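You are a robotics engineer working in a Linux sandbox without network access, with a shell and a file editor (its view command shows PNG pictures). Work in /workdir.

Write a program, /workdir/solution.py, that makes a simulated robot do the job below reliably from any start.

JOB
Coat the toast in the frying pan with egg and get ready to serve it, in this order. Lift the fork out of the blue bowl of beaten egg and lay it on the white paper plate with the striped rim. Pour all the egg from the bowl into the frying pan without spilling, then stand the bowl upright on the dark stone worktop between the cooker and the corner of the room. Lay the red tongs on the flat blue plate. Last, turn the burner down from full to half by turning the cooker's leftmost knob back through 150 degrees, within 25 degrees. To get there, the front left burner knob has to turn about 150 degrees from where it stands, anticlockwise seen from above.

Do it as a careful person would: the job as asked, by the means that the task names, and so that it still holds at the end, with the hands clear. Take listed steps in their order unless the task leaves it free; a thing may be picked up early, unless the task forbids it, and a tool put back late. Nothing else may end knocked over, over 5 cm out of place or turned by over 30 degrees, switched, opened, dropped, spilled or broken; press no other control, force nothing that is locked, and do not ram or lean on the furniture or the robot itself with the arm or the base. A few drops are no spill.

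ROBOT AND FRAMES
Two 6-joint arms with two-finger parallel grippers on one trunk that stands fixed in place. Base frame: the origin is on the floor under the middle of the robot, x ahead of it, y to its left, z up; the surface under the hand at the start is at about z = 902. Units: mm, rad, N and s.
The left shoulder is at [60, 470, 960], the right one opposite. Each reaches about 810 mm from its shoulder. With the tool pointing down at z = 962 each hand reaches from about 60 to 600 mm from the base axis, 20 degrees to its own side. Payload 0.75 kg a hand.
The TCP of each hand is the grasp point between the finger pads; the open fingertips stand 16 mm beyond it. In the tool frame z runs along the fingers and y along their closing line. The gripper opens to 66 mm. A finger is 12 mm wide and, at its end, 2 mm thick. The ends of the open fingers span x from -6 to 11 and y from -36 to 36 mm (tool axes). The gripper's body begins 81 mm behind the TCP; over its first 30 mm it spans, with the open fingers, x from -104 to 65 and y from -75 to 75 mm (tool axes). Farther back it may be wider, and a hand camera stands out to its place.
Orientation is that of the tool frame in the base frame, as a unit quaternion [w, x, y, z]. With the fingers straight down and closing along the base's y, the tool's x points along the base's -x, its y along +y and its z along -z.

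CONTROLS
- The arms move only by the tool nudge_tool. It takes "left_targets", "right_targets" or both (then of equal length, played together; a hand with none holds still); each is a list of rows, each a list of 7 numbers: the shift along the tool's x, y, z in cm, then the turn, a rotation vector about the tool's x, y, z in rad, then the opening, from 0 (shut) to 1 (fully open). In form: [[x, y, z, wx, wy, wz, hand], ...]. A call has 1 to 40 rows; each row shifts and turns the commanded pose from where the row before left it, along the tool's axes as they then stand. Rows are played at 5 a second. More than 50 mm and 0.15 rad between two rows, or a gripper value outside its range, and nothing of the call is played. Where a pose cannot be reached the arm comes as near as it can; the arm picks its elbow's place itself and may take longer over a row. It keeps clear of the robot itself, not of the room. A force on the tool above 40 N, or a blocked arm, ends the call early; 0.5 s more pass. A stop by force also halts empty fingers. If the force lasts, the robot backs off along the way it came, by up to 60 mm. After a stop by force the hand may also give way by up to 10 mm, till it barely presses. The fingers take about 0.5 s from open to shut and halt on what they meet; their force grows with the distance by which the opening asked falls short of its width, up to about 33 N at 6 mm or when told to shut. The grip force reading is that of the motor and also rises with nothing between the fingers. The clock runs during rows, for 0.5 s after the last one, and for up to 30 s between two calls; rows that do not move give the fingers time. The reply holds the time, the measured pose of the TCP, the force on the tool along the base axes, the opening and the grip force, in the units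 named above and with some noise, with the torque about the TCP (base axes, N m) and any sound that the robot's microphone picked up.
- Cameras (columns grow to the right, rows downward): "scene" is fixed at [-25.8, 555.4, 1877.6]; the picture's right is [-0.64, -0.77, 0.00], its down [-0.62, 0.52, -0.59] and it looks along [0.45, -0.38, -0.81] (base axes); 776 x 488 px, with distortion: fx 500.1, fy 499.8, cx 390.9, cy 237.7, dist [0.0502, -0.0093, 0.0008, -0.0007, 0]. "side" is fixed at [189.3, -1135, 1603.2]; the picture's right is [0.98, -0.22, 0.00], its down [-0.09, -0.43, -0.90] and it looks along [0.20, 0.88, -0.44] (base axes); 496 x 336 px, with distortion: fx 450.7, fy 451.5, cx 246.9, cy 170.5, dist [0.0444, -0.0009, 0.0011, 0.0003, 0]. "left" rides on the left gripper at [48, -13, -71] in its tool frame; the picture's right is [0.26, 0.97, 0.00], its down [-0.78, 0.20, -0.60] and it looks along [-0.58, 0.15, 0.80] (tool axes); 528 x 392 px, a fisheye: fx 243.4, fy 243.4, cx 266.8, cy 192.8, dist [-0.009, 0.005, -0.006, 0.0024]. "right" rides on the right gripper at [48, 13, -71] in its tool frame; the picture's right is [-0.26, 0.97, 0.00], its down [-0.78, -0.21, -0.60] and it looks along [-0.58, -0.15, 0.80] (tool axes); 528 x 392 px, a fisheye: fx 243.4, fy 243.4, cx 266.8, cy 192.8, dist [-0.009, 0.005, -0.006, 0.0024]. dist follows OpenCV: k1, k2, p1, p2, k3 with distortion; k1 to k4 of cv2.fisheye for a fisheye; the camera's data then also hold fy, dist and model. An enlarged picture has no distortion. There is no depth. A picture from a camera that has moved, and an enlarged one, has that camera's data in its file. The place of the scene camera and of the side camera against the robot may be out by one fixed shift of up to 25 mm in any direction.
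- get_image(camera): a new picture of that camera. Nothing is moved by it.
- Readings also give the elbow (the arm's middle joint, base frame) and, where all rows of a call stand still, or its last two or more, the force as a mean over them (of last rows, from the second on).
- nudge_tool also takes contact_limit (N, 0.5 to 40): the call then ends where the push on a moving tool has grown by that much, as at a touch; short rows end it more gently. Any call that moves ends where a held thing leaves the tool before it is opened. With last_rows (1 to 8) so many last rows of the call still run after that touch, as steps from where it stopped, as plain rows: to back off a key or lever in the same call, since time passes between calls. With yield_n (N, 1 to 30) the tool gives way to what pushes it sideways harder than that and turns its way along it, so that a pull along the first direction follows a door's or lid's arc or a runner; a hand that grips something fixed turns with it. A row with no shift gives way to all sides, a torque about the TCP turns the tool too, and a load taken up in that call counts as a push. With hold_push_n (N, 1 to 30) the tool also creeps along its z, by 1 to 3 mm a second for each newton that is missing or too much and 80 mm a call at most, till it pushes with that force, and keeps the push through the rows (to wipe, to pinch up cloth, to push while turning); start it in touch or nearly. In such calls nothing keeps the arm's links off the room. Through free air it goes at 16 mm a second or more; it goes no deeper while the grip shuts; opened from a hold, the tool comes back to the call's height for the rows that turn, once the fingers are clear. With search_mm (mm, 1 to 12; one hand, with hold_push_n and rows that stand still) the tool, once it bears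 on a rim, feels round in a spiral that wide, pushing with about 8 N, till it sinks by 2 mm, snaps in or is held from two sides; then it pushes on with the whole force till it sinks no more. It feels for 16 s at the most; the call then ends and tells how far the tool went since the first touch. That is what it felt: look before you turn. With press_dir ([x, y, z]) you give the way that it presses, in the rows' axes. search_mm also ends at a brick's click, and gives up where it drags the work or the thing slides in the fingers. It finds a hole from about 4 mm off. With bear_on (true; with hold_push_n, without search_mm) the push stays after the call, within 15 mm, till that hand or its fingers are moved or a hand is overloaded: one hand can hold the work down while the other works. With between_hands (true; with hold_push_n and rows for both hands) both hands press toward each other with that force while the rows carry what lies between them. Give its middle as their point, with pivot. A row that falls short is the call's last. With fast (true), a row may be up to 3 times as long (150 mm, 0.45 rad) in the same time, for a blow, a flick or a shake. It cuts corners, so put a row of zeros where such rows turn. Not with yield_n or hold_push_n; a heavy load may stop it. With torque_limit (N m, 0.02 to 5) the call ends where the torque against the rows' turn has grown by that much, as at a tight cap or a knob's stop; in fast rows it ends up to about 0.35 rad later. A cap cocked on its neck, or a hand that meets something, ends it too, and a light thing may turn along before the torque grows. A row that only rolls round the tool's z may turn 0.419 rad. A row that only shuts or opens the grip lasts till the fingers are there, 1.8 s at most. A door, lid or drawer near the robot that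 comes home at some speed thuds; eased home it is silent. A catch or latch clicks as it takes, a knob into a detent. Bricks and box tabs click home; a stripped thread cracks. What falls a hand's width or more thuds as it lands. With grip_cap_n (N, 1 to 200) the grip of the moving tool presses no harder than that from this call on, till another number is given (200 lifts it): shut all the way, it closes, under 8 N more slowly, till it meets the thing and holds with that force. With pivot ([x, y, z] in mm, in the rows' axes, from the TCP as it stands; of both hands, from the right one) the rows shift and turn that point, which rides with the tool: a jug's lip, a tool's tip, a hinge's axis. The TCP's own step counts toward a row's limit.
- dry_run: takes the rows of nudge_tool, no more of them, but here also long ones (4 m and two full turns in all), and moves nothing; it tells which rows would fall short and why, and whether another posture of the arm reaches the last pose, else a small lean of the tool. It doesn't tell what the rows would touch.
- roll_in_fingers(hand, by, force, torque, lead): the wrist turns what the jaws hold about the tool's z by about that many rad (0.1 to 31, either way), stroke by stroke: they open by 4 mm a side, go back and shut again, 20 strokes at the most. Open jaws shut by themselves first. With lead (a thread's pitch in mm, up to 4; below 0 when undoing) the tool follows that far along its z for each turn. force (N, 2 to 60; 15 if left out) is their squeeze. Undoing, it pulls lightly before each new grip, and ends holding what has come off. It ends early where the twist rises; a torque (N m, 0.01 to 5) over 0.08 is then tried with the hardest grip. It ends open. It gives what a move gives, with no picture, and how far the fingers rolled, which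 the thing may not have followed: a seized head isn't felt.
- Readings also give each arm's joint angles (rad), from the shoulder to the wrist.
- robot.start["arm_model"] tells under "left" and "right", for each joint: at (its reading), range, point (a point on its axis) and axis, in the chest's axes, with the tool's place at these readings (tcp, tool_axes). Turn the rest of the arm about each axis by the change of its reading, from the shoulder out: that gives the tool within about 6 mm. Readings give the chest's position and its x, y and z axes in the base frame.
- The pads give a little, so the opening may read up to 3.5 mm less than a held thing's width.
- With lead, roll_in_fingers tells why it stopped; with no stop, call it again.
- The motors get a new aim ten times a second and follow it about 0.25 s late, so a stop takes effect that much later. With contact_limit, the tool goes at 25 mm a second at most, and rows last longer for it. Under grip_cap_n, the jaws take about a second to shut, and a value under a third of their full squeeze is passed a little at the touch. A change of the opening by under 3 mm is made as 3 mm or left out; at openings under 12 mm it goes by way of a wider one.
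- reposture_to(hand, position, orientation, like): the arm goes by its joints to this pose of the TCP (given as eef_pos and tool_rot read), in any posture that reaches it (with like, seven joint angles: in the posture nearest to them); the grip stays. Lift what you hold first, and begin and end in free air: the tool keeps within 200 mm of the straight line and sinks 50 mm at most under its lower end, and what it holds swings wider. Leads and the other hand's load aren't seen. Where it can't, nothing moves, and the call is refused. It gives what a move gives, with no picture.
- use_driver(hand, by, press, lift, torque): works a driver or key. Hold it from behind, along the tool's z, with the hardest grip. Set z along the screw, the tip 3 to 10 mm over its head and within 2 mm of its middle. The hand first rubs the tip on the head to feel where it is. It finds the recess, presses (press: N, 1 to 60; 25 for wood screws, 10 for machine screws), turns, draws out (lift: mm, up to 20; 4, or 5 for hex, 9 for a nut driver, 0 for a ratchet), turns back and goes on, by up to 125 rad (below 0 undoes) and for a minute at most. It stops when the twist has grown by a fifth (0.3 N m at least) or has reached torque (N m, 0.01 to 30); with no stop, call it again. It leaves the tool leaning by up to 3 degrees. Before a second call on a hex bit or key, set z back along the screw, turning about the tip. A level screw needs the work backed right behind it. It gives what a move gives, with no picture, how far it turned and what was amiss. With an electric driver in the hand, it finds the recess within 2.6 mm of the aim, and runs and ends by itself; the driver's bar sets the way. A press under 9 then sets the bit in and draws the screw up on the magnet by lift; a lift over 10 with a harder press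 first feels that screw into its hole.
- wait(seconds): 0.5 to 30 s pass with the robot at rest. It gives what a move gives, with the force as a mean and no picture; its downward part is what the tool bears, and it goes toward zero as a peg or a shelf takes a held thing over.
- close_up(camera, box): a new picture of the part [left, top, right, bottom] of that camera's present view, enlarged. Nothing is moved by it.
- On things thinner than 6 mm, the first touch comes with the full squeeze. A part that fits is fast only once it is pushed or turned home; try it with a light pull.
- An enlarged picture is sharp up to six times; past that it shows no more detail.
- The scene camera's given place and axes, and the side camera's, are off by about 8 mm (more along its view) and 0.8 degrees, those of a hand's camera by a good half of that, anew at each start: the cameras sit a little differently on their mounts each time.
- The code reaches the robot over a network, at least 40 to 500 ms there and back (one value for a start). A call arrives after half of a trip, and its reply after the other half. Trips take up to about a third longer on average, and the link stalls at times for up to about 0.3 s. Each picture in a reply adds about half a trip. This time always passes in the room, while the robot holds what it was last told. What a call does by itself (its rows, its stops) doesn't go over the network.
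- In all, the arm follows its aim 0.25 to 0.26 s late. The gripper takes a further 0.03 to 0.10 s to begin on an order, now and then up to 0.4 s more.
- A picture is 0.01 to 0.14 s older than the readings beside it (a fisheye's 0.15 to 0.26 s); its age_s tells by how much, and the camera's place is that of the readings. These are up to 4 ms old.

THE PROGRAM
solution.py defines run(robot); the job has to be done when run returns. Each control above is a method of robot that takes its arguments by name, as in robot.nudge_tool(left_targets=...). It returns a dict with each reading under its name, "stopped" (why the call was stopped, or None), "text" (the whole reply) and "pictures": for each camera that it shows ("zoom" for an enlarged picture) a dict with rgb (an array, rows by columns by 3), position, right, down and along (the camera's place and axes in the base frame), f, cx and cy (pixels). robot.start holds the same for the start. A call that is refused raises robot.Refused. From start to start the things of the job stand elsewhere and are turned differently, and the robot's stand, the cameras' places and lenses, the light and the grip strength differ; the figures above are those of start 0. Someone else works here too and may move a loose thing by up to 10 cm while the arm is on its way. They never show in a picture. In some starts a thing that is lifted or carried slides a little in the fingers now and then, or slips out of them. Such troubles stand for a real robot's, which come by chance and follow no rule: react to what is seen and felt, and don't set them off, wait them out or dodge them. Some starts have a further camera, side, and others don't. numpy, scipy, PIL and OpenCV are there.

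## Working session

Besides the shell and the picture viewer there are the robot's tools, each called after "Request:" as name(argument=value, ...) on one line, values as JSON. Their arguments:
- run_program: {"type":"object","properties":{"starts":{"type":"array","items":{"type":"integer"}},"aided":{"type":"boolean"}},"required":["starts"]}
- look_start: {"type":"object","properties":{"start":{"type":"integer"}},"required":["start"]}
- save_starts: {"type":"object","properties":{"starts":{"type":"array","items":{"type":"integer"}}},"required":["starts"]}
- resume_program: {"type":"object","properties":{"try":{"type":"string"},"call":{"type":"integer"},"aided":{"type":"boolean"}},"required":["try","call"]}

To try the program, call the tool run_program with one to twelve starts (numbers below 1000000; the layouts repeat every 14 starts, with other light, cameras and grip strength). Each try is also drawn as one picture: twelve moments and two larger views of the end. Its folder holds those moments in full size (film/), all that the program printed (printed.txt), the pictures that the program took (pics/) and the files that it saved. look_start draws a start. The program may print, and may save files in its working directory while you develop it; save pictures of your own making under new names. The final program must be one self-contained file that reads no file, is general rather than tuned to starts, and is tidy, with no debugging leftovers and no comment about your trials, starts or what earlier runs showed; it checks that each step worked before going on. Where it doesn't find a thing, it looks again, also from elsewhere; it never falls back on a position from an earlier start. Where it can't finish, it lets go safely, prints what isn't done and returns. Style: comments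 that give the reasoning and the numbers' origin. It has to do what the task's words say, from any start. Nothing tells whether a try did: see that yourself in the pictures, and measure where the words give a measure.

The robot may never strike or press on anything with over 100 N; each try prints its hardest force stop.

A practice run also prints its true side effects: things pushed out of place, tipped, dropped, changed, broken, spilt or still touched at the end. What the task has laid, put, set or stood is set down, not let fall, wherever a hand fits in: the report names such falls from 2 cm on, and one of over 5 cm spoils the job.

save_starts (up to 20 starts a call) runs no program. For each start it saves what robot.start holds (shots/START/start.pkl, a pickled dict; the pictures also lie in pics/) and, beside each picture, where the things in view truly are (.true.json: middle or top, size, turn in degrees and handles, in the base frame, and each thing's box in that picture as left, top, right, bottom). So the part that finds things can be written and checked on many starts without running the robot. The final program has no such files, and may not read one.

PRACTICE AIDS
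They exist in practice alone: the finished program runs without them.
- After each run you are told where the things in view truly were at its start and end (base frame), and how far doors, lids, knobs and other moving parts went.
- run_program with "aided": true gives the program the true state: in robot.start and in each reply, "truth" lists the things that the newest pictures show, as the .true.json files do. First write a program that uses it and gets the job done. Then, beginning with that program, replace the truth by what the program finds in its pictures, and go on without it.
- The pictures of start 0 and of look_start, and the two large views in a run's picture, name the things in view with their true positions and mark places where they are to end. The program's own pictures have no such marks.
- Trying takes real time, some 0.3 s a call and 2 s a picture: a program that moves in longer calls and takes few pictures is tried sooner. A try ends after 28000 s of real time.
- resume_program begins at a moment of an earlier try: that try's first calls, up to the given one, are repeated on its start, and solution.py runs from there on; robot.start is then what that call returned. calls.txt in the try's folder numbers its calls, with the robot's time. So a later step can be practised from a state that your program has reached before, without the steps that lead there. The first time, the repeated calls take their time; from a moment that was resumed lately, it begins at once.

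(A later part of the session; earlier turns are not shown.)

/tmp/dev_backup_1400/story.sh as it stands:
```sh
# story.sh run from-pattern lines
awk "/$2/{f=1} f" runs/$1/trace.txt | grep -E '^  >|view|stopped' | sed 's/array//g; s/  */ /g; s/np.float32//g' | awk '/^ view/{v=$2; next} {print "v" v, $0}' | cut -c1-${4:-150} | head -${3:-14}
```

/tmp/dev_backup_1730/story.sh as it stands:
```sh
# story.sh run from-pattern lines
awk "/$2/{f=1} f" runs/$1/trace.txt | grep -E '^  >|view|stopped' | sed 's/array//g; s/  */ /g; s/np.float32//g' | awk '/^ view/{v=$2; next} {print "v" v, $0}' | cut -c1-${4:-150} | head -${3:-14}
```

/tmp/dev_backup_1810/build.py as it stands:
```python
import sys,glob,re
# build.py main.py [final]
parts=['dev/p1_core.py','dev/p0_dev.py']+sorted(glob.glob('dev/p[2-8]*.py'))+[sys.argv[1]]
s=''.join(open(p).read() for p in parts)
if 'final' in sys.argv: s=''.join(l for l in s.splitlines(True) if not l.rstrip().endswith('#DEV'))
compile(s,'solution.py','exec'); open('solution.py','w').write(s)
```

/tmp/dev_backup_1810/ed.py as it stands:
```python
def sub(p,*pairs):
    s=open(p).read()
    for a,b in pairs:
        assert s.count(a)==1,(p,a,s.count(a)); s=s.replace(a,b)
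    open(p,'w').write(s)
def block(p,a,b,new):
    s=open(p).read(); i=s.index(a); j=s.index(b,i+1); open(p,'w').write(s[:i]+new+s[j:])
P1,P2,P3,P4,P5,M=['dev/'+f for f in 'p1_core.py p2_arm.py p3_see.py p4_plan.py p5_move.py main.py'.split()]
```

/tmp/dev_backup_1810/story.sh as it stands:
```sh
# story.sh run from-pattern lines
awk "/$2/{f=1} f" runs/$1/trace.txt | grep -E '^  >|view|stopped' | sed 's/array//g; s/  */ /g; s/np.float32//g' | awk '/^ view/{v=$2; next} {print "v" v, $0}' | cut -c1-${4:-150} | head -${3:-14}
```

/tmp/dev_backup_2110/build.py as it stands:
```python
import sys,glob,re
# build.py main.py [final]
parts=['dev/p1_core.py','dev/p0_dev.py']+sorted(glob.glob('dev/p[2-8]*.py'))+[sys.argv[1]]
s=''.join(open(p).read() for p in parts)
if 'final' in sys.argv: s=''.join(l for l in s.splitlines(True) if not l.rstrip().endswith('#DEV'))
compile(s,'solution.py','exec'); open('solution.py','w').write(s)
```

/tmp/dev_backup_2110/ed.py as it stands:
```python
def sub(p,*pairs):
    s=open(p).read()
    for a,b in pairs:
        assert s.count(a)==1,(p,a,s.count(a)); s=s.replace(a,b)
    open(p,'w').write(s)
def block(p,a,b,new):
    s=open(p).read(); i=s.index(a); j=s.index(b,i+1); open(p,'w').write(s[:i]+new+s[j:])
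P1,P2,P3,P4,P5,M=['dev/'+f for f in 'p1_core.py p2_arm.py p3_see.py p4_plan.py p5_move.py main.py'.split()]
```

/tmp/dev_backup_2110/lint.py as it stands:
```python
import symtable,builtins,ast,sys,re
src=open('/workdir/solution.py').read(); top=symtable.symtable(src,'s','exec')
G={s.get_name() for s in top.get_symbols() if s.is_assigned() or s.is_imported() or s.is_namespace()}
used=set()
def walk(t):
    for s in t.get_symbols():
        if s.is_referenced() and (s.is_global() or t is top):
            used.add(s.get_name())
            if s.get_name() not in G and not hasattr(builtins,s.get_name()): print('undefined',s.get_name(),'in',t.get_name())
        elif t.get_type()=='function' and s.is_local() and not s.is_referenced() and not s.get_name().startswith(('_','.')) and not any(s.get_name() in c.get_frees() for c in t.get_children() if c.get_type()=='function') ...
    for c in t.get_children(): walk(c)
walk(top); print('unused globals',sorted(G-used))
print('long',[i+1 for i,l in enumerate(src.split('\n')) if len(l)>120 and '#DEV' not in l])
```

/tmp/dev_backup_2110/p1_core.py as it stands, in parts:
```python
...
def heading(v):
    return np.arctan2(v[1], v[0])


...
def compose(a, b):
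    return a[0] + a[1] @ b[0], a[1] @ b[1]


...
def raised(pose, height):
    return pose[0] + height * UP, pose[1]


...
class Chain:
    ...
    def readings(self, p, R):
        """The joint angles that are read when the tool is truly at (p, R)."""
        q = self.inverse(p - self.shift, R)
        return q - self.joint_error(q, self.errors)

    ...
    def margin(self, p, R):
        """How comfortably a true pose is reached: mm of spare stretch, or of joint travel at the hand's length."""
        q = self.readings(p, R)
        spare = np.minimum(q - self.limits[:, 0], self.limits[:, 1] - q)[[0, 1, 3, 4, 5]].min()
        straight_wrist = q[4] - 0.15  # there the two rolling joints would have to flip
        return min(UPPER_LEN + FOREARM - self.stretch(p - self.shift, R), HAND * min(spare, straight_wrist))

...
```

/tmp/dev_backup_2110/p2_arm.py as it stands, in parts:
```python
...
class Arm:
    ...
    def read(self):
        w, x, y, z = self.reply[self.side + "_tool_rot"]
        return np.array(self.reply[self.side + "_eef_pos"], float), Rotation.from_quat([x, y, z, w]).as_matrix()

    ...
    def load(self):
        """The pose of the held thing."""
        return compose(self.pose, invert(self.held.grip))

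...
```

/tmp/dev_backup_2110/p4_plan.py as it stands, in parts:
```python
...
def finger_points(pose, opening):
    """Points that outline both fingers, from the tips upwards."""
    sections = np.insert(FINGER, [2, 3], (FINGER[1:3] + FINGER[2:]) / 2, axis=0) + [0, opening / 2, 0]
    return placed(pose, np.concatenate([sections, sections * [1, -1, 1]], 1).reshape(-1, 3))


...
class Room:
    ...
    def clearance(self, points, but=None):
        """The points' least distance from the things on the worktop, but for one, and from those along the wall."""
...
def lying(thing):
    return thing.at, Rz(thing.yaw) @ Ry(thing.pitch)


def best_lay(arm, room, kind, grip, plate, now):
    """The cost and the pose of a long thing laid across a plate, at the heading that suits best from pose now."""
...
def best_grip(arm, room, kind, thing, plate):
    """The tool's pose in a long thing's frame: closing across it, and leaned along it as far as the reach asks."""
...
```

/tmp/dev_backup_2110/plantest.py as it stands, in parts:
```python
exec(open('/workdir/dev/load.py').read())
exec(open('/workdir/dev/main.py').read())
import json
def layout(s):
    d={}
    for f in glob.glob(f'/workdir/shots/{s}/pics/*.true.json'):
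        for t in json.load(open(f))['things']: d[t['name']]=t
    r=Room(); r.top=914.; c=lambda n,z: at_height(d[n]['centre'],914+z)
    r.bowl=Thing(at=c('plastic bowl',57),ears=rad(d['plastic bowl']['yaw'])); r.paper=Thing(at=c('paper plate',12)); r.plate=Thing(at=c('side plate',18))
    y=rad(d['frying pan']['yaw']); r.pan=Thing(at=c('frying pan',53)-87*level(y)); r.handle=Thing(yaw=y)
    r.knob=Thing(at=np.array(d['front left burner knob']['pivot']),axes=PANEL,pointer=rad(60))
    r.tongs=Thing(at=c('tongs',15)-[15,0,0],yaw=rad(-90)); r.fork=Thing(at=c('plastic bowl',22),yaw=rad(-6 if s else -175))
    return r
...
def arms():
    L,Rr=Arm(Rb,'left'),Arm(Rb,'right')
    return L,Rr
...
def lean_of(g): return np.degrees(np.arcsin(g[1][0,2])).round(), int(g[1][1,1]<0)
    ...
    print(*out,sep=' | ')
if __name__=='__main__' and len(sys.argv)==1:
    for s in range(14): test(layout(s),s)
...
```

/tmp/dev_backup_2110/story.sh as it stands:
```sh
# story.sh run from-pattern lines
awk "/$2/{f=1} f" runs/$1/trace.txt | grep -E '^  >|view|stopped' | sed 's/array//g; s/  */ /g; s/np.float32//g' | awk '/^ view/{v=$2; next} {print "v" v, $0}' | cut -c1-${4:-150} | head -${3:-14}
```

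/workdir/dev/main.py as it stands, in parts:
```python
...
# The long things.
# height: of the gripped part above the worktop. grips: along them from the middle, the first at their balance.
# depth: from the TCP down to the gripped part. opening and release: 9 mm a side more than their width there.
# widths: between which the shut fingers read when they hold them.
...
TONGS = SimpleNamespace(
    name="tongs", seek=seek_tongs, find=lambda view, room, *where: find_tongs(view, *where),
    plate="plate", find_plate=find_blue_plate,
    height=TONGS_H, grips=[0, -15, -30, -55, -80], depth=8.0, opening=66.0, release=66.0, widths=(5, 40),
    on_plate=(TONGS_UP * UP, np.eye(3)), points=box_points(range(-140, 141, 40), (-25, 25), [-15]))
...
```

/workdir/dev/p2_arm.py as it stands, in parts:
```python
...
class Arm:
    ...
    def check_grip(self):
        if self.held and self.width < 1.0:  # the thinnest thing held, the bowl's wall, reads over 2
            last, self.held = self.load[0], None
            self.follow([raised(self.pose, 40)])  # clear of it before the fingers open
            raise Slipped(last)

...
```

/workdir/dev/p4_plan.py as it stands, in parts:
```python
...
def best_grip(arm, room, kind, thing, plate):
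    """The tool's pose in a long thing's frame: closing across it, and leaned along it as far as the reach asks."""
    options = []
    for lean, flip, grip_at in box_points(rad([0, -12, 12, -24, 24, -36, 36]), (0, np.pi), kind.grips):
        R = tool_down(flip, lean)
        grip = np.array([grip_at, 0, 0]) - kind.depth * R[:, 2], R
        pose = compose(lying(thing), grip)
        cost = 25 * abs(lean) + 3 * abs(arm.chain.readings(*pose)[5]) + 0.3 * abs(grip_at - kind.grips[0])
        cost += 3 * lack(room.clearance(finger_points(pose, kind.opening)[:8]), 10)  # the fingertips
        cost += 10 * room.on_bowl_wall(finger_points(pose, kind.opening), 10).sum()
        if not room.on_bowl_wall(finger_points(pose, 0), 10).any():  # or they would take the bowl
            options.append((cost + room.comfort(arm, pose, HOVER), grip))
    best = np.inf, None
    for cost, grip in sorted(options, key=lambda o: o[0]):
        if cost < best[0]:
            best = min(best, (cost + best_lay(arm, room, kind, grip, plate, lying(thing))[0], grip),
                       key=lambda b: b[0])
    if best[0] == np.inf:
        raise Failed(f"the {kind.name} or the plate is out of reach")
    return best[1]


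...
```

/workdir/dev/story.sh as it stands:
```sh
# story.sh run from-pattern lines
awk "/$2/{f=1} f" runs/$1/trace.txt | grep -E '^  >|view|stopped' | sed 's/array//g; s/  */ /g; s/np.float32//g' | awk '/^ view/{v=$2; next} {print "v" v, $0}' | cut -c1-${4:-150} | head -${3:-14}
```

```bash
cd /workdir && python3 - <<'E'
exec(open('dev/ed.py').read())
sub(P4,('''        cost = 25 * abs(lean) + 3 * abs(arm.chain.readings(*pose)[5]) + 0.3 * abs(grip_at - kind.grips[0])''','''        cost = 25 * abs(lean) + 3 * abs(arm.chain.readings(*pose)[5]) + abs(grip_at)'''))
sub(M,('''# height: of the gripped part above the worktop. grips: along them from the middle, the first at their balance.''','''# height: of the gripped part above the worktop. grips: along them from the middle, which is about their balance.'''),
('''9 mm a side more than their width there''','''some 10 mm a side more than their width there'''))
E
cat > /tmp/k11.py <<'E'
import sys; A=sys.argv; sys.argv=['x','y']
src=open('/workdir/dev/plantest.py').read().split("if __name__")[0].replace("exec(open('/workdir/dev/main.py').read())","exec(open('/workdir/dev/main.py').read().split('_play = ')[0])")
exec(src)
def t(room,tag):
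    L,arm=arms(); kind,th,pl=TONGS,room.tongs,room.plate
    try:
        g=best_grip(arm,room,kind,th,pl); c,p=best_lay(arm,room,kind,g,pl,lying(th)); pose=compose(lying(th),g)
        print(tag,th.at[:2].round(),pl.at[:2].round(),f"u={(g[0]+8*g[1][:,2])[0]:.0f} lean,flip={lean_of(g)} m={arm.chain.margin(*pose):.0f},{arm.chain.margin(*raised(pose,80)):.0f} tips={room.clearance(finger_points(pose,66)[:8]):.0f} lay c={c:.0f} yaw={np.degrees(heading(p[1][:,0])):.0f} roll={np.degrees(np.arcsin(p[1][2,1])):.0f} m={arm.chain.margin(*raised(compose(p,g),50)):.0f}")
    except Failed as e: print(tag,e)
for s in range(14):
    r=layout(s); t(r,s)
d={}
for s in (0,1,2,5):
    for f in glob.glob(f'/workdir/shots/{s}/pics/*.true.json'):
        for x in json.load(open(f))['things']:
            if x['name']=='tongs': d[s]=x
print(d)
E
python3 /tmp/k11.py; grep -h "> tongs" runs/02[567]*/trace.txt | cut -c1-120 | head -20
```

```text
0 [ 450. -235.] [ 622. -250.] u=0 lean,flip=(-36.0, 0) m=177,145 tips=35 lay c=3 yaw=-120 roll=0 m=54
1 [ 400. -285.] [ 570. -270.] u=0 lean,flip=(-12.0, 1) m=188,159 tips=32 lay c=5 yaw=-135 roll=0 m=45
2 [ 400. -285.] [ 581. -330.] u=0 lean,flip=(-12.0, 1) m=188,159 tips=48 lay c=3 yaw=-120 roll=0 m=44
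3 [ 450. -285.] [ 608. -330.] u=0 lean,flip=(-24.0, 1) m=173,138 tips=26 lay c=3 yaw=-120 roll=0 m=49
4 [ 450. -285.] [ 618. -324.] u=0 lean,flip=(-24.0, 1) m=173,138 tips=34 lay c=4 yaw=-120 roll=0 m=39
5 [ 450. -285.] [ 620. -270.] u=0 lean,flip=(-24.0, 1) m=173,138 tips=32 lay c=5 yaw=-135 roll=0 m=41
6 [ 400. -285.] [ 570. -270.] u=0 lean,flip=(-12.0, 1) m=188,159 tips=32 lay c=5 yaw=-135 roll=0 m=45
7 [ 450. -285.] [ 629. -314.] u=0 lean,flip=(-24.0, 1) m=173,138 tips=43 lay c=5 yaw=-135 roll=0 m=42
8 [ 450. -235.] [ 620. -220.] u=0 lean,flip=(-36.0, 0) m=177,145 tips=32 lay c=5 yaw=-135 roll=0 m=66
9 [ 450. -285.] [ 620. -326.] u=0 lean,flip=(-24.0, 1) m=173,138 tips=37 lay c=5 yaw=-135 roll=0 m=52
10 [ 400. -285.] [ 554. -302.] u=0 lean,flip=(-12.0, 1) m=188,159 tips=16 lay c=3 yaw=-120 roll=0 m=62
11 [ 400. -235.] [ 583. -255.] u=0 lean,flip=(-24.0, 1) m=169,164 tips=46 lay c=2 yaw=-105 roll=0 m=41
12 [ 450. -235.] [ 614. -281.] u=0 lean,flip=(-24.0, 1) m=159,124 tips=32 lay c=5 yaw=-135 roll=0 m=49
13 [ 450. -285.] [ 642. -341.] u=0 lean,flip=(-36.0, 0) m=188,155 tips=64 lay c=3 yaw=-120 roll=0 m=47
{0: {'name': 'tongs', 'centre': [465.0, -235.0, 929.0], 'size': [269.0, 45.0, 30.0], 'yaw': -90.0, 'tilt': 0, 'foot_top_z': [914.0, 944.0], 'handles': [[450.0, -203.0, 929.0]], 'box': [-4, 104, 55, 142]}, 1: {'name': 'tongs', 'centre': [415.0, -285.0, 929.0], 'size': [269.0, 45.0, 30.0], 'yaw': -90.0, 'tilt': 0, 'foot_top_z': [914.0, 944.0], 'handles': [[400.0, -253.0, 929.0]], 'box': [0, 67, 83, 126]}, 2: {'name': 'tongs', 'centre': [415.0, -285.0, 929.0], 'size': [269.0, 45.0, 30.0], 'yaw': -90.0, 'tilt': 0, 'foot_top_z': [914.0, 944.0], 'handles': [[400.0, -253.0, 929.0]], 'box': [-2, 74, 73, 129]}, 5: {'name': 'tongs', 'centre': [465.0, -285.0, 929.0], 'size': [269.0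, 45.0, 30.0], 'yaw': -90.0, 'tilt': 0, 'foot_top_z': [914.0, 944.0], 'handles': [[450.0, -253.0, 929.0]], 'box': [16, 141, 90, 167]}}
  > tongs (([ 450.6, -231.9,  931.5]), score=0.520, yaw=4.712)
  > tongs (([ 456.6, -233.9,  930.6]), score=0.484, yaw=4.729) 
  > tongs (([ 442.6, -165.9,  930.6]), score=0.375, yaw=4.869) 
  > tongs (([ 444.6, -163.9,  930.6]), score=0.465, yaw=4.852) 
  > tongs (([ 629.8, -250. ,  944.6]), score=0.601, yaw=3.909) 
  > tongs (([ 396.6, -283.9,  932.5]), score=0.678, yaw=4.729)
  > tongs (([ 408.6, -285.9,  931.9]), score=0.409, yaw=4.747) 
  > tongs (([ 593.6, -331.7,  945.9]), score=0.470, yaw=5.567) 
  > tongs (([ 449.6, -232.6,  928.8]), score=0.605, yaw=4.712)
  > tongs (([ 459.6, -230.6,  929.5]), score=0.518, yaw=4.712) 
  > tongs (([ 634.5, -247.7,  943.5]), score=0.623, yaw=3.909) 
  > tongs (([ 450.1, -231.6,  931.6]), score=0.544, yaw=4.712)
  > tongs (([ 458.1, -231.6,  930.6]), score=0.482, yaw=4.729) 
  > tongs (([ 633.1, -246.5,  944.6]), score=0.607, yaw=3.909) 
  > tongs (([ 449.8, -230.2,  931. ]), score=0.657, yaw=4.712)
  > tongs (([ 455.8, -232.2,  930.5]), score=0.524, yaw=4.729) 
  > tongs (([ 631.7, -251. ,  944.5]), score=0.619, yaw=3.926) 
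  > tongs (([ 450.5, -229.4,  931.3]), score=0.606, yaw=4.712)
  > tongs (([ 458.5, -229.4,  930.4]), score=0.485, yaw=4.729) 
  > tongs (([ 629.2, -247.4,  944.4]), score=0.639, yaw=3.909) 
```

```bash
cd /workdir && sh dev/story.sh 027_start51 'STEP laying the tongs' 30 130; grep -l "DROP" runs/*/trace.txt | wc -l; for f in $(grep -l "DROP" runs/*/trace.txt); do echo $f $(awk '/STEP laying the tongs|> grip \[-/{f=1} f' $f | grep -E "> tongs|slipped|DROP" | sed 's/array//g; s/  */ /g' | cut -c1-60 | tr '\n' '|' | cut -c1-260); done | head -30
```

```text
v  > STEP laying the tongs on the blue plate
v47  > tongs (([ 456.1, -287.2, 930.5]), score=0.454, yaw=4.747) 
v47  > grip [-33.3 0. 7.3]
v48  > in place (([ 454.1, -289.2, 930.5]), score=0.617, yaw=4.712)
v49  > in place (([ 454.1, -289.2, 930.5]), score=0.641, yaw=4.712)
v49  > lay 7.207 -29.999
v51  > plate from above (([ 695.2, -265.1, 932.6]), score=0.002)
v51  > plate (([ 695.2, -265.1, 932.6]), score=0.002)
v51  > lay 245.833 0.0
v52  > plate (([ 675.3, -205. , 932.1]), score=0.002)
v52  > lay 208.803 0.0
v53  > plate (([ 676.1, -204.3, 932.3]), score=0.002)
v54  > tongs (([ 674.7, -188.2, 944.5]), score=0.731, yaw=0.314) 
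v54  > STEP turning the burner down
v55  > pan (([593.9, -9.4, 965.1]), score=0.002) 
v56  > knob None (([356.2, 51.6, 889.2]), 59.999, 0.353) [0.3 0.5 0.1 0.3 0.3]
v56  > turn 150.000 [27.9 20. 60. 3.1 48.3 19.7]
v56  > short 2.293
v57  > knob None (([355.9, 51.3, 890.2]), 213.0, 0.345) [0.4 0.3 0.2 0.2 0.3]
47
runs/015_start15/trace.txt > DROP 0.715 [533.4 479.7 993.4]| > slipped [533.4 480. 937.7]|
runs/015_start17/trace.txt > DROP 0.892 [ 525.2 504.2 1003. ]| > slipped [524.9 504.7 939.3]| > tongs (([ 453.6, -283.6, 932.3]), score=0.537, yaw=4.729)| > DROP 0.572 [ 546.3 -316.1 992.2]| > slipped [ 546. -316.9 932.3]| > tongs (([ 553.1, -322.1, 946.3]), score=0.508, yaw=5.654)| >
runs/015_start19/trace.txt > DROP 0.739 [ 531.6 446.8 1002.8]| > slipped [531.6 447.3 937.8]|
runs/015_start22/trace.txt > DROP 0.123 [ 569.6 351.7 1015.8]| > slipped [568.8 353. 937.8]|
runs/015_start23/trace.txt > DROP 0.492 [ 574.4 381.1 1017.2]| > slipped [574.7 380.9 938.7]|
runs/016_start16/trace.txt
runs/016_start20/trace.txt
runs/016_start21/trace.txt > DROP 0.201 [ 554.2 311.9 1026.4]| > slipped [554. 312.1 937.4]|
runs/016_start24/trace.txt
runs/016_start25/trace.txt > DROP 0.411 [536.7 444.4 988. ]| > slipped [536.8 444.4 936.6]| > tongs (([ 397. , -231.6, 929.6]), score=0.529, yaw=4.747)| > DROP 0.836 [ 550.8 -251.1 989.3]| > slipped [ 550.8 -251.2 929.6]| > tongs (([ 554.3, -244.4, 943.6]), score=0.721, yaw=4.258)| > t
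runs/016_start26/trace.txt > DROP 0.213 [ 572. 375.6 1032. ]| > slipped [571.8 376. 936.9]|
runs/016_start27/trace.txt > DROP 0.694 [ 590.9 489.1 1007.5]| > slipped [590.5 489.1 938.3]|
runs/016_start29/trace.txt > DROP 0.100 [ 519. 300.5 1025.4]| > slipped [518.2 301.1 937. ]|
runs/018_start15/trace.txt > DROP 0.561 [ 532.2 423.6 1002.5]| > slipped [532.6 424. 937.2]|
runs/018_start16/trace.txt
runs/018_start20/trace.txt
runs/018_start21/trace.txt > DROP 0.201 [ 552. 311.9 1026.1]| > slipped [552.2 312.3 936.6]|
runs/018_start24/trace.txt
runs/018_start26/trace.txt > DROP 0.213 [ 573.7 375.3 1022.5]| > slipped [573.6 375.3 936. ]|
runs/018_start27/trace.txt > DROP 0.694 [ 588.9 488.6 1005.8]| > slipped [588.9 488.7 937.2]|
runs/018_start29/trace.txt > DROP 0.100 [ 519.3 301.3 1024.7]| > slipped [519.6 301.6 936.3]|
runs/019_start16/trace.txt
runs/019_start20/trace.txt
runs/019_start24/trace.txt
runs/019_start30/trace.txt
runs/019_start31/trace.txt > DROP 0.609 [ 537.2 428.5 1013.8]| > slipped [537. 428.6 939.1]|
runs/019_start32/trace.txt > DROP 0.694 [ 567.9 447.4 1007.1]| > slipped [567.5 447.8 936.4]|
runs/019_start33/trace.txt > DROP 0.676 [ 531.5 436.7 1010.7]| > slipped [531.4 437. 935.9]|
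runs/019_start34/trace.txt
runs/020_start24/trace.txt
```

```bash
cd /workdir && python3 - <<'E'
exec(open('dev/ed.py').read())
sub(P2,('''            last, self.held = self.load[0], None
''','''            last, self.held = self.load[0], None
            print(f"The load has slipped out of the {self.side} hand at {self.reply['t']:.0f} s.")
'''))
E
python3 dev/build.py dev/main.py && python3 dev/lint.py | tail -3
```

```text
unused local right in turn_knob
unused globals ['ys', 'z']
long []
```

Request:
run_program(starts=[51,58,52,56,61])

```text
start 51: the program ran to its end; ended at 289 s after 148 calls; force stops 0; side effects: none; picture: runs/030_start51/film.png
truly, at the start (base frame, mm): salad fork middle [564.0, 267.0, 930.0], turned -6.0 degrees; paper plate middle [603.0, 486.0, 923.0], turned -175.0 degrees; plastic bowl middle [565.0, 266.0, 943.0], turned -16.0 degrees; frying pan middle [516.0, 25.0, 955.0], turned 155.0 degrees; corner worktop top [700.0, 410.0, 914.0], turned -90.0 degrees; tongs middle [465.0, -285.0, 929.0], turned -90.0 degrees; side plate middle [620.0, -326.0, 924.0], turned -104.0 degrees; front left burner knob middle [350.0, 52.0, 901.0], turned to 300.0 degrees (shut 0.0, open 300.0); rear right burner knob middle [350.0, -443.0, 901.0], turned to 0.0 degrees (shut 0.0, open 300.0); front right burner knob middle [350.0, -532.0, 901.0], turned to 0.0 degrees (shut 0.0, open 300.0); oven dial middle [339.0, -335.0, 899.0], turned to 0.0 degrees (shut 0.0, open 280.0); rear left burner knob middle [350.0, -37.0, 901.0], turned to 0.0 degrees (shut 0.0, open 300.0)
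truly, at the end (base frame, mm): salad fork middle [592.0, 494.0, 936.0], turned -30.0 degrees; paper plate middle [603.0, 486.0, 923.0], turned -175.0 degrees; plastic bowl middle [547.0, 282.0, 943.0], turned -1.0 degrees; frying pan middle [516.0, 25.0, 955.0], turned 156.0 degrees; corner worktop top [700.0, 410.0, 914.0], turned -90.0 degrees; tongs middle [632.0, -338.0, 946.0], turned -136.0 degrees; side plate middle [620.0, -326.0, 924.0], turned -104.0 degrees; front left burner knob middle [350.0, 52.0, 901.0], turned to 149.1 degrees (shut 0.0, open 300.0); oven dial middle [339.0, -335.0, 899.0], turned to 0.0 degrees (shut 0.0, open 280.0); rear right burner knob middle [350.0, -443.0, 901.0], turned to 0.0 degrees (shut 0.0, open 300.0); front right burner knob middle [350.0, -532.0, 901.0], turned to 0.0 degrees (shut 0.0, open 300.0); coffee maker switch middle [366.0, 688.0, 1126.0], slid to 0.0 (shut 0.0, open 16.0); coffee maker lid middle [364.0, 744.0, 1143.0], turned to -0.0 degrees (shut 0.0, open 95.0); steel carafe middle [376.0, 734.0, 980.0], turned -32.0 degrees; rear left burner knob middle [350.0, -37.0, 901.0], turned to 0.0 degrees (shut 0.0, open 300.0); butter pat middle [628.0, 507.0, 921.0]
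truly, parts that move: front left burner knob turns from 0 (shut) to 300 (open) degrees: 300 at the start, 149.1 to 300 on the way, 149.1 at the end; rear right burner knob turns from 0 (shut) to 300 (open) degrees: 0 at the start, 0 to 0 on the way, 0 at the end; front right burner knob turns from 0 (shut) to 300 (open) degrees: 0 at the start, 0 to 0 on the way, 0 at the end; oven dial turns from 0 (shut) to 280 (open) degrees: 0 at the start, 0 to 0 on the way, 0 at the end; rear left burner knob turns from 0 (shut) to 300 (open) degrees: 0 at the start, 0 to 0 on the way, 0 at the end; coffee maker switch slides from 0 (shut) to 16 (open) mm: 0 at the start, 0 to 0 on the way, 0 at the end; coffee maker lid turns from 0 (shut) to 95 (open) degrees: -0 at the start, -0 to -0 on the way, -0 at the end; pan cabinet drawer slides from 0 (shut) to 392 (open) mm: 0 at the start, 0 to 0 on the way, 0 at the end

start 58: the program ran to its end; ended at 415 s after 228 calls; force stops 0; side effects: none; picture: runs/030_start58/film.png
truly, at the start (base frame, mm): salad fork middle [514.0, 267.0, 930.0], turned -6.0 degrees; paper plate middle [459.0, 484.0, 923.0], turned -175.0 degrees; plastic bowl middle [515.0, 266.0, 943.0], turned -16.0 degrees; frying pan middle [466.0, 25.0, 955.0], turned 155.0 degrees; corner worktop top [650.0, 410.0, 914.0], turned -90.0 degrees; tongs middle [415.0, -285.0, 929.0], turned -90.0 degrees; side plate middle [581.0, -330.0, 924.0], turned -9.0 degrees; front left burner knob middle [300.0, 52.0, 901.0], turned to 300.0 degrees (shut 0.0, open 300.0); rear right burner knob middle [300.0, -443.0, 901.0], turned to 0.0 degrees (shut 0.0, open 300.0); front right burner knob middle [300.0, -532.0, 901.0], turned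 to 0.0 degrees (shut 0.0, open 300.0); oven dial middle [289.0, -335.0, 899.0], turned to 0.0 degrees (shut 0.0, open 280.0); rear left burner knob middle [300.0, -37.0, 901.0], turned to 0.0 degrees (shut 0.0, open 300.0); buttered toast middle [539.0, -8.0, 926.0]
truly, at the end (base frame, mm): salad fork middle [478.0, 481.0, 929.0], turned 165.0 degrees; paper plate middle [459.0, 484.0, 923.0], turned -175.0 degrees; plastic bowl middle [521.0, 279.0, 943.0], turned -4.0 degrees; frying pan middle [466.0, 25.0, 955.0], turned 156.0 degrees; corner worktop top [650.0, 410.0, 914.0], turned -90.0 degrees; tongs middle [597.0, -334.0, 946.0], turned -106.0 degrees; side plate middle [581.0, -330.0, 924.0], turned -9.0 degrees; front left burner knob middle [300.0, 52.0, 901.0], turned to 152.9 degrees (shut 0.0, open 300.0); oven dial middle [289.0, -335.0, 899.0], turned to 0.0 degrees (shut 0.0, open 280.0); rear right burner knob middle [300.0, -443.0, 901.0], turned to 0.0 degrees (shut 0.0, open 300.0); front right burner knob middle [300.0, -532.0, 901.0], turned to 0.0 degrees (shut 0.0, open 300.0); coffee maker switch middle [316.0, 688.0, 1126.0], slid to 0.0 (shut 0.0, open 16.0); butter pat middle [484.0, 505.0, 921.0]; coffee maker lid middle [314.0, 744.0, 1143.0], turned to -0.0 degrees (shut 0.0, open 95.0); rear left burner knob middle [300.0, -37.0, 901.0], turned to 0.0 degrees (shut 0.0, open 300.0); steel carafe middle [326.0, 734.0, 980.0], turned -32.0 degrees
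truly, parts that move: front left burner knob turns from 0 (shut) to 300 (open) degrees: 300 at the start, 152.9 to 300 on the way, 152.9 at the end; rear right burner knob turns from 0 (shut) to 300 (open) degrees: 0 at the start, 0 to 0 on the way, 0 at the end; front right burner knob turns from 0 (shut) to 300 (open) degrees: 0 at the start, 0 to 0 on the way, 0 at the end; oven dial turns from 0 (shut) to 280 (open) degrees: 0 at the start, 0 to 0 on the way, 0 at the end; rear left burner knob turns from 0 (shut) to 300 (open) degrees: 0 at the start, 0 to 0 on the way, 0 at the end; pan cabinet drawer slides from 0 (shut) to 392 (open) mm: 0 at the start, 0 to 0 on the way, 0 at the end; coffee maker switch slides from 0 (shut) to 16 (open) mm: 0 at the start, 0 to 0 on the way, 0 at the end; coffee maker lid turns from 0 (shut) to 95 (open) degrees: -0 at the start, -0 to -0 on the way, -0 at the end
The load has slipped out of the left hand at 113 s.
The load has slipped out of the left hand at 267 s.

start 52: the program ran to its end; ended at 269 s after 144 calls; force stops 0; side effects: none; picture: runs/030_start52/film.png
truly, at the start (base frame, mm): salad fork middle [514.0, 267.0, 930.0], turned -6.0 degrees; paper plate middle [480.0, 516.0, 923.0], turned 158.0 degrees; plastic bowl middle [515.0, 266.0, 943.0], turned -16.0 degrees; frying pan middle [466.0, 25.0, 955.0], turned 155.0 degrees; corner worktop top [650.0, 410.0, 914.0], turned -90.0 degrees; tongs middle [415.0, -285.0, 929.0], turned -90.0 degrees; side plate middle [554.0, -302.0, 924.0], turned 93.0 degrees; front left burner knob middle [300.0, 52.0, 901.0], turned to 300.0 degrees (shut 0.0, open 300.0); rear right burner knob middle [300.0, -443.0, 901.0], turned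 to 0.0 degrees (shut 0.0, open 300.0); front right burner knob middle [300.0, -532.0, 901.0], turned to 0.0 degrees (shut 0.0, open 300.0); oven dial middle [289.0, -335.0, 899.0], turned to 0.0 degrees (shut 0.0, open 280.0); rear left burner knob middle [300.0, -37.0, 901.0], turned to 0.0 degrees (shut 0.0, open 300.0); buttered toast middle [539.0, -8.0, 926.0]
truly, at the end (base frame, mm): salad fork middle [460.0, 516.0, 936.0], turned 0.0 degrees; paper plate middle [479.0, 516.0, 923.0], turned 158.0 degrees; plastic bowl middle [513.0, 285.0, 943.0], turned -5.0 degrees; frying pan middle [466.0, 25.0, 955.0], turned 156.0 degrees; corner worktop top [650.0, 410.0, 914.0], turned -90.0 degrees; tongs middle [567.0, -308.0, 946.0], turned -120.0 degrees; side plate middle [554.0, -302.0, 924.0], turned 93.0 degrees; front left burner knob middle [300.0, 52.0, 901.0], turned to 151.1 degrees (shut 0.0, open 300.0); oven dial middle [289.0, -335.0, 899.0], turned to 0.0 degrees (shut 0.0, open 280.0); rear right burner knob middle [300.0, -443.0, 901.0], turned to 0.0 degrees (shut 0.0, open 300.0); front right burner knob middle [300.0, -532.0, 901.0], turned to 0.0 degrees (shut 0.0, open 300.0); coffee maker switch middle [316.0, 688.0, 1126.0], slid to 0.0 (shut 0.0, open 16.0); butter pat middle [503.0, 523.0, 922.0]; coffee maker lid middle [314.0, 744.0, 1143.0], turned to -0.0 degrees (shut 0.0, open 95.0); steel carafe middle [326.0, 734.0, 980.0], turned -32.0 degrees; rear left burner knob middle [300.0, -37.0, 901.0], turned to 0.0 degrees (shut 0.0, open 300.0)
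truly, parts that move: front left burner knob turns from 0 (shut) to 300 (open) degrees: 300 at the start, 151.1 to 300 on the way, 151.1 at the end; rear right burner knob turns from 0 (shut) to 300 (open) degrees: 0 at the start, 0 to 0 on the way, 0 at the end; front right burner knob turns from 0 (shut) to 300 (open) degrees: 0 at the start, 0 to 0 on the way, 0 at the end; oven dial turns from 0 (shut) to 280 (open) degrees: 0 at the start, 0 to 0 on the way, 0 at the end; rear left burner knob turns from 0 (shut) to 300 (open) degrees: 0 at the start, 0 to 0 on the way, 0 at the end; pan cabinet drawer slides from 0 (shut) to 392 (open) mm: 0 at the start, 0 to 0 on the way, 0 at the end; coffee maker switch slides from 0 (shut) to 16 (open) mm: 0 at the start, 0 to 0 on the way, 0 at the end; coffee maker lid turns from 0 (shut) to 95 (open) degrees: -0 at the start, -0 to -0 on the way, -0 at the end

start 56: the program ran to its end; ended at 382 s after 169 calls; force stops 0; side effects: none; picture: runs/030_start56/film.png
truly, at the start (base frame, mm): salad fork middle [514.0, 307.0, 930.0], turned -175.0 degrees; paper plate middle [516.0, 536.0, 923.0], turned -8.0 degrees; plastic bowl middle [513.0, 308.0, 943.0], turned 175.0 degrees; frying pan middle [525.0, 45.0, 955.0], turned -179.0 degrees; corner worktop top [700.0, 460.0, 914.0], turned -90.0 degrees; tongs middle [465.0, -235.0, 929.0], turned -90.0 degrees; side plate middle [622.0, -250.0, 924.0], turned 94.0 degrees; front left burner knob middle [350.0, 102.0, 901.0], turned to 300.0 degrees (shut 0.0, open 300.0); front right burner knob middle [350.0, -482.0, 901.0], turned to 0.0 degrees (shut 0.0, open 300.0); rear right burner knob middle [350.0, -393.0, 901.0], turned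 to 0.0 degrees (shut 0.0, open 300.0); oven dial middle [339.0, -285.0, 899.0], turned to 0.0 degrees (shut 0.0, open 280.0); butter pat middle [487.0, 521.0, 921.0]; rear left burner knob middle [350.0, 13.0, 901.0], turned to 0.0 degrees (shut 0.0, open 300.0)
truly, at the end (base frame, mm): salad fork middle [528.0, 519.0, 936.0], turned 119.0 degrees; paper plate middle [516.0, 536.0, 923.0], turned -8.0 degrees; plastic bowl middle [577.0, 328.0, 943.0], turned -177.0 degrees; frying pan middle [525.0, 45.0, 955.0], turned -178.0 degrees; corner worktop top [700.0, 460.0, 914.0], turned -90.0 degrees; tongs middle [631.0, -263.0, 946.0], turned -151.0 degrees; side plate middle [622.0, -250.0, 924.0], turned 94.0 degrees; front left burner knob middle [350.0, 102.0, 901.0], turned to 151.5 degrees (shut 0.0, open 300.0); rear right burner knob middle [350.0, -393.0, 901.0], turned to 0.0 degrees (shut 0.0, open 300.0); oven dial middle [339.0, -285.0, 899.0], turned to 0.0 degrees (shut 0.0, open 280.0); front right burner knob middle [350.0, -482.0, 901.0], turned to 0.0 degrees (shut 0.0, open 300.0); butter pat middle [487.0, 522.0, 921.0]; coffee maker switch middle [366.0, 738.0, 1126.0], slid to 0.0 (shut 0.0, open 16.0); coffee maker lid middle [364.0, 794.0, 1143.0], turned to -0.0 degrees (shut 0.0, open 95.0); rear left burner knob middle [350.0, 13.0, 901.0], turned to 0.0 degrees (shut 0.0, open 300.0)
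truly, parts that move: front left burner knob turns from 0 (shut) to 300 (open) degrees: 300 at the start, 151.5 to 300 on the way, 151.5 at the end; front right burner knob turns from 0 (shut) to 300 (open) degrees: 0 at the start, 0 to 0 on the way, 0 at the end; rear right burner knob turns from 0 (shut) to 300 (open) degrees: 0 at the start, 0 to 0 on the way, 0 at the end; oven dial turns from 0 (shut) to 280 (open) degrees: 0 at the start, 0 to 0 on the way, 0 at the end; rear left burner knob turns from 0 (shut) to 300 (open) degrees: 0 at the start, 0 to 0 on the way, 0 at the end; pan cabinet drawer slides from 0 (shut) to 392 (open) mm: 0 at the start, 0 to 0 on the way, 0 at the end; coffee maker switch slides from 0 (shut) to 16 (open) mm: 0 at the start, 0 to 0 on the way, 0 at the end; coffee maker lid turns from 0 (shut) to 95 (open) degrees: -0 at the start, -0 to -0 on the way, -0 at the end
The load has slipped out of the left hand at 185 s.

start 61: the program ran to its end; ended at 343 s after 156 calls; force stops 0; side effects: none; picture: runs/030_start61/film.png
truly, at the start (base frame, mm): salad fork middle [564.0, 267.0, 930.0], turned -6.0 degrees; paper plate middle [533.0, 519.0, 923.0], turned 72.0 degrees; plastic bowl middle [565.0, 266.0, 943.0], turned -16.0 degrees; frying pan middle [516.0, 25.0, 955.0], turned 155.0 degrees; corner worktop top [700.0, 410.0, 914.0], turned -90.0 degrees; tongs middle [465.0, -285.0, 929.0], turned -90.0 degrees; side plate middle [620.0, -270.0, 924.0], turned -90.0 degrees; front left burner knob middle [350.0, 52.0, 901.0], turned to 300.0 degrees (shut 0.0, open 300.0); rear right burner knob middle [350.0, -443.0, 901.0], turned to 0.0 degrees (shut 0.0, open 300.0); front right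 burner knob middle [350.0, -532.0, 901.0], turned to 0.0 degrees (shut 0.0, open 300.0); oven dial middle [339.0, -335.0, 899.0], turned to 0.0 degrees (shut 0.0, open 280.0); rear left burner knob middle [350.0, -37.0, 901.0], turned to 0.0 degrees (shut 0.0, open 300.0)
truly, at the end (base frame, mm): salad fork middle [522.0, 512.0, 936.0], turned 31.0 degrees; paper plate middle [533.0, 519.0, 923.0], turned 72.0 degrees; plastic bowl middle [570.0, 286.0, 943.0], turned -3.0 degrees; frying pan middle [516.0, 25.0, 955.0], turned 155.0 degrees; corner worktop top [700.0, 410.0, 914.0], turned -90.0 degrees; tongs middle [628.0, -284.0, 946.0], turned -135.0 degrees; side plate middle [621.0, -269.0, 924.0], turned -90.0 degrees; front left burner knob middle [350.0, 52.0, 901.0], turned to 150.5 degrees (shut 0.0, open 300.0); oven dial middle [339.0, -335.0, 899.0], turned to 0.0 degrees (shut 0.0, open 280.0); rear right burner knob middle [350.0, -443.0, 901.0], turned to 0.0 degrees (shut 0.0, open 300.0); front right burner knob middle [350.0, -532.0, 901.0], turned to 0.0 degrees (shut 0.0, open 300.0); butter pat middle [543.0, 488.0, 921.0]; steel carafe middle [376.0, 734.0, 980.0], turned -32.0 degrees; rear left burner knob middle [350.0, -37.0, 901.0], turned to 0.0 degrees (shut 0.0, open 300.0); coffee maker middle [356.0, 785.0, 1026.0], turned 10.0 degrees
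truly, parts that move: front left burner knob turns from 0 (shut) to 300 (open) degrees: 300 at the start, 150.5 to 300 on the way, 150.5 at the end; rear right burner knob turns from 0 (shut) to 300 (open) degrees: 0 at the start, 0 to 0 on the way, 0 at the end; front right burner knob turns from 0 (shut) to 300 (open) degrees: 0 at the start, 0 to 0 on the way, 0 at the end; oven dial turns from 0 (shut) to 280 (open) degrees: 0 at the start, 0 to 0 on the way, 0 at the end; rear left burner knob turns from 0 (shut) to 300 (open) degrees: 0 at the start, 0 to 0 on the way, 0 at the end; right browning dial turns from 0 (shut) to 250 (open) degrees: 100 at the start, 100 to 100 on the way, 100 at the end; coffee maker switch slides from 0 (shut) to 16 (open) mm: 0 at the start, 0 to 0 on the way, 0 at the end; coffee maker lid turns from 0 (shut) to 95 (open) degrees: -0 at the start, -0 to -0 on the way, -0 at the end
```

```bash
cd /workdir && sh dev/story.sh 030_start58 'STEP laying the fork' 75 125; echo; sh dev/story.sh 030_start56 'STEP pouring' 45 125
```

```text
v  > STEP laying the fork on the paper plate
v23  > bowl (([516.6, 265.9, 975.1]), score=0.002, ears=2.862) 
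v24  > fork (([514.3, 266.5, 940.1]), score=0.847, yaw=6.161) [(0.85, ([514.3, 266.5, 940.1]), 353)]
v24  > grip [0. 0. 5.]
v25  > in place (([512.3, 266.5, 940.1]), score=0.826, yaw=6.178)
v26  > in place (([512.3, 266.5, 940.1]), score=0.818, yaw=6.195)
v26  > lay 6.910 -45.0
v26  t=111.7 wall=346 l n=15 p=[ 487. 341. 1041.] off=[ 38.2 -154.9 39.4] rot=[-0.7 -1.2 24.5] m=70 F=[-7. 2. -4.] w=0.0 g=17
v26  > slipped [487.1 340.7 940.1]
v37  > fallen fork [487.1 340.7 940.1] (([509.2, 276.6, 922.8]), yaw=-2.953, pitch=-0.271, score=0.307, propped=False) (([ 50
v37  > grip [0. 0. 5.]
v39  > TAKE FAILED
v50  > fallen fork [509.2 276.6 933.1] (([506. , 282.7, 921.6]), yaw=-3.047, pitch=-0.287, score=0.313, propped=False) (([506
v50  > grip [0. 0. 5.]
v52  > lay 5.418 165.0
v53  > plate (([461.6, 485.1, 928. ]), score=0.002)
v54  > fork (([500.3, 477.4, 935.1]), score=0.570, yaw=2.879) [(0.83, ([512.3, 266.5, 940.1]), 354), (0.82, ([512.3, 266.5, 9
v54  > STEP pouring the egg into the pan
v55  > pan (([542.7, -9.8, 969.5]), score=0.002) 
v56  > right sees pan (([533.4, -7.2, 960.2]), score=0.002)
v57  > bowl (([516.2, 265.8, 974.9]), score=0.002, ears=2.897) 
v57  > rim grip 20.018 90.0 [ 87. 1.9 -12. ]
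v58  > bowl now [512.2 269.8 975.1]
v59  > bowl now [512.2 269.8 975.1]
v60  > seat True (([-0.2, 0. , 1.6]), ([-2.4, -2.5, 1.4]), 0.233, 0.783, 60)
v60  > pour 8.725 (([-135., 135.]), 0)
v60  t=265.8 wall=839 l n=19 p=[ 526. 325. 1013.] off=[-49. 135.6 -25.7] rot=[ 2.3 -1.1 1.5] m=76 F=[-3. 0. -2.] w=0.0 g=17.6
v61  > bowl (([522.1, 265.8, 974.8]), score=0.002, ears=2.827) 
v61  > rim grip 20.018 90.0 [ 87. 1.9 -12. ]
v62  > bowl now [518.1 269.8 975.1]
v63  > bowl now [518.1 269.8 975.1]
v64  > seat True (([-0.2, -0. , 1. ]), ([-1.8, -1.5, 2.1]), 0.327, 0.803, 61)
v64  > pour 8.075 (([-135., 135.]), 0)
v66  > seat True (([0.3, 0. , 0.3]), ([-6.5, -7.9, -0. ]), 0.426, 0.803, 56)
v66  > pan (([542.8, -10.1, 970.3]), score=0.001)
v66  > pour 11.612 (([-150., 120.]), 15)
v68  > seat False (([0.1, 0. , 0.5]), ([ 1.8, 2.3, -0.5]), 0.571, 0.578, 57)
v68  > pan (([542.9, -10.2, 970.5]), score=0.001)
v69  > seat False (([ 0.7, 0. , -0.4]), ([-0.7, -0.4, -0.7]), 0.631, 0.714, 56)
v70  > seat False (([0.1, 0. , 1.2]), ([ 1.1, -0.5, -0.2]), 0.684, 0.789, 57)
v71  > seat True (([ 0.1, -0. , 0.2]), ([3. , 6.3, 0.6]), 0.214, 0.8, 60)
v72  > seat False (([-0. , 0. , 0.4]), ([-0. , 0.4, 0.3]), 0.65, 0.786, 61)
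v73  > seat False (([ 0.3, 0. , -0.3]), ([-0.4, 0.5, 0.5]), 0.75, 0.803, 61)
v74  > seat False (([10. , 0. , 27.5]), ([ 8.3, -3.9, -8.5]), 0.7, 0.593, 59)
v76  > egg 0.0 0.878
v76  > STEP standing the bowl on the worktop
v76  > stand [520.1 280.8 975.1]
v77  > seat False (([ 0.5, 0. , -0.4]), ([-1.2, -0.2, -0.9]), 0.688, 0.716, 60)
v78  > bowl (([522.2, 279.2, 974.9]), score=0.002, ears=3.036) 
v78  > STEP laying the tongs on the blue plate
v79  > tongs (([ 407. , -287.3, 933.1]), score=0.404, yaw=4.747) 
v79  > grip [ 1.7 -0. 7.8]
v80  > in place (([ 405. , -277.3, 933.1]), score=0.536, yaw=4.729)
v81  > in place (([ 405. , -273.3, 933.1]), score=0.467, yaw=4.729)
v81  > lay 1.796 -105.000
v82  > plate (([ 585.8, -330.2, 939. ]), score=0.002)
v83  > tongs (([ 591.1, -327.5, 947.1]), score=0.568, yaw=4.450) 
v83  > STEP turning the burner down
v84  > pan (([543.3, -10.2, 969.5]), score=0.002) 
v85  > knob None (([304.6, 51.4, 892.3]), 59.999, 0.344) [0.3 0.3 0.2 0.2 0.3]
v85  > turn 150.000 [27.9 20. 60. 3.1 55.3 19. ]
v85  > short 0.0
v86  > knob None (([305.1, 51. , 891.6]), 210.000, 0.331) [0. 0.2 0.1 0.1 0. ]

v  > STEP pouring the egg into the pan
v29  > pan (([615.4, 46.5, 966.5]), score=0.002) 
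v30  > right sees pan (([608.3, 46.5, 966.9]), score=0.001)
v31  > bowl (([516.4, 306.2, 972.1]), score=0.002, ears=3.071) 
v31  > rim grip 30.310 100.0 [ 87. 1.9 -12. ]
v32  > bowl now [512.4 310.2 971.9]
v33  > bowl now [516.4 310.2 971.9]
v34  > seat True (([-0.9, -0. , 1.5]), ([-0.9, -0.9, 2.3]), 0.524, 0.806, 62)
v34  > pour 16.209 (([-135., 135.]), 15)
v34  t=184.0 wall=571 l n=21 p=[ 517. 372. 1005.] off=[-113.3 122. -30.4] rot=[ 1.5 0.3 10.7] m=78 F=[ 1. 1. -1.] w=0.0 g=25.
v35  > bowl (([513.9, 301.9, 971.5]), score=0.002, ears=3.071) 
v35  > rim grip 29.689 100.0 [ 87. 1.9 -12. ]
v36  > bowl now [509.9 305.9 971.9]
v37  > bowl now [509.9 305.9 971.9]
v38  > seat True (([-0.5, -0. , 2.5]), ([-1.1, -2.3, 1.5]), 0.262, 0.803, 61)
v38  > pour 14.299 (([-135., 135.]), 15)
v40  > seat False (([-1.1, -0. , 1.6]), ([4.4, 3.9, 0.5]), 0.409, 0.584, 65)
v40  > pan (([616.3, 47.3, 965.5]), score=0.001)
v41  > seat True (([-0.2, -0. , 1.3]), ([-0.3, -4.4, -0. ]), 0.393, 0.783, 60)
v42  > seat True (([0.2, 0. , 0.8]), ([-1.1, -0.1, 0.5]), 0.516, 0.770, 61)
v43  > seat True (([ 0.5, 0. , -0.5]), ([0.8, 5.2, 1.9]), 0.0, 0.777, 63)
v44  > seat True (([ 0.3, 0. , -1.1]), ([-0.1, 3.3, 1.2]), 0.095, 0.784, 65)
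v45  > seat False (([ 0.2, 0. , -1.2]), ([-0. , 0.6, 0.3]), 0.8, 0.815, 65)
v46  > seat True (([-0.7, -0. , 1.4]), ([0.9, 1.2, 0.3]), 0.338, 0.772, 66)
v48  > egg 0.0 0.740
v48  > STEP standing the bowl on the worktop
v48  > stand [575.9 328.5 971.9]
v49  > seat True (([ 0.3, 0. , -3.3]), ([-3. , 0.8, -1.2]), 0.636, 0.815, 65)
v50  > bowl (([579.8, 327. , 972. ]), score=0.002, ears=0.0) 
v50  > STEP laying the tongs on the blue plate
v51  > tongs (([ 458.3, -231.7, 929.9]), score=0.473, yaw=4.729) 
v51  > grip [ 3.3 -0. 7.3]
v52  > in place (([ 458.3, -227.7, 929.9]), score=0.527, yaw=4.729)
v53  > in place None
v53  > TAKE FAILED
v54  > tongs None 
v55  > tongs (([ 488.3, -159.7, 929.9]), score=0.375, yaw=4.782) 
v56  > tongs (([ 482.3, -163.7, 929.9]), score=0.380, yaw=4.834) 
v56  > grip [ 3.3 -0. 7.3]
v57  > in place (([ 484.3, -159.7, 929.9]), score=0.526, yaw=4.782)
v58  > in place (([ 484.3, -157.7, 929.9]), score=0.460, yaw=4.782)
v58  > lay 7.171 -150.0
v59  > plate (([ 630.2, -248.9, 932.4]), score=0.002)
v60  > tongs (([ 635.4, -247.4, 943.9]), score=0.701, yaw=3.647) 
v60  > STEP turning the burner down
```

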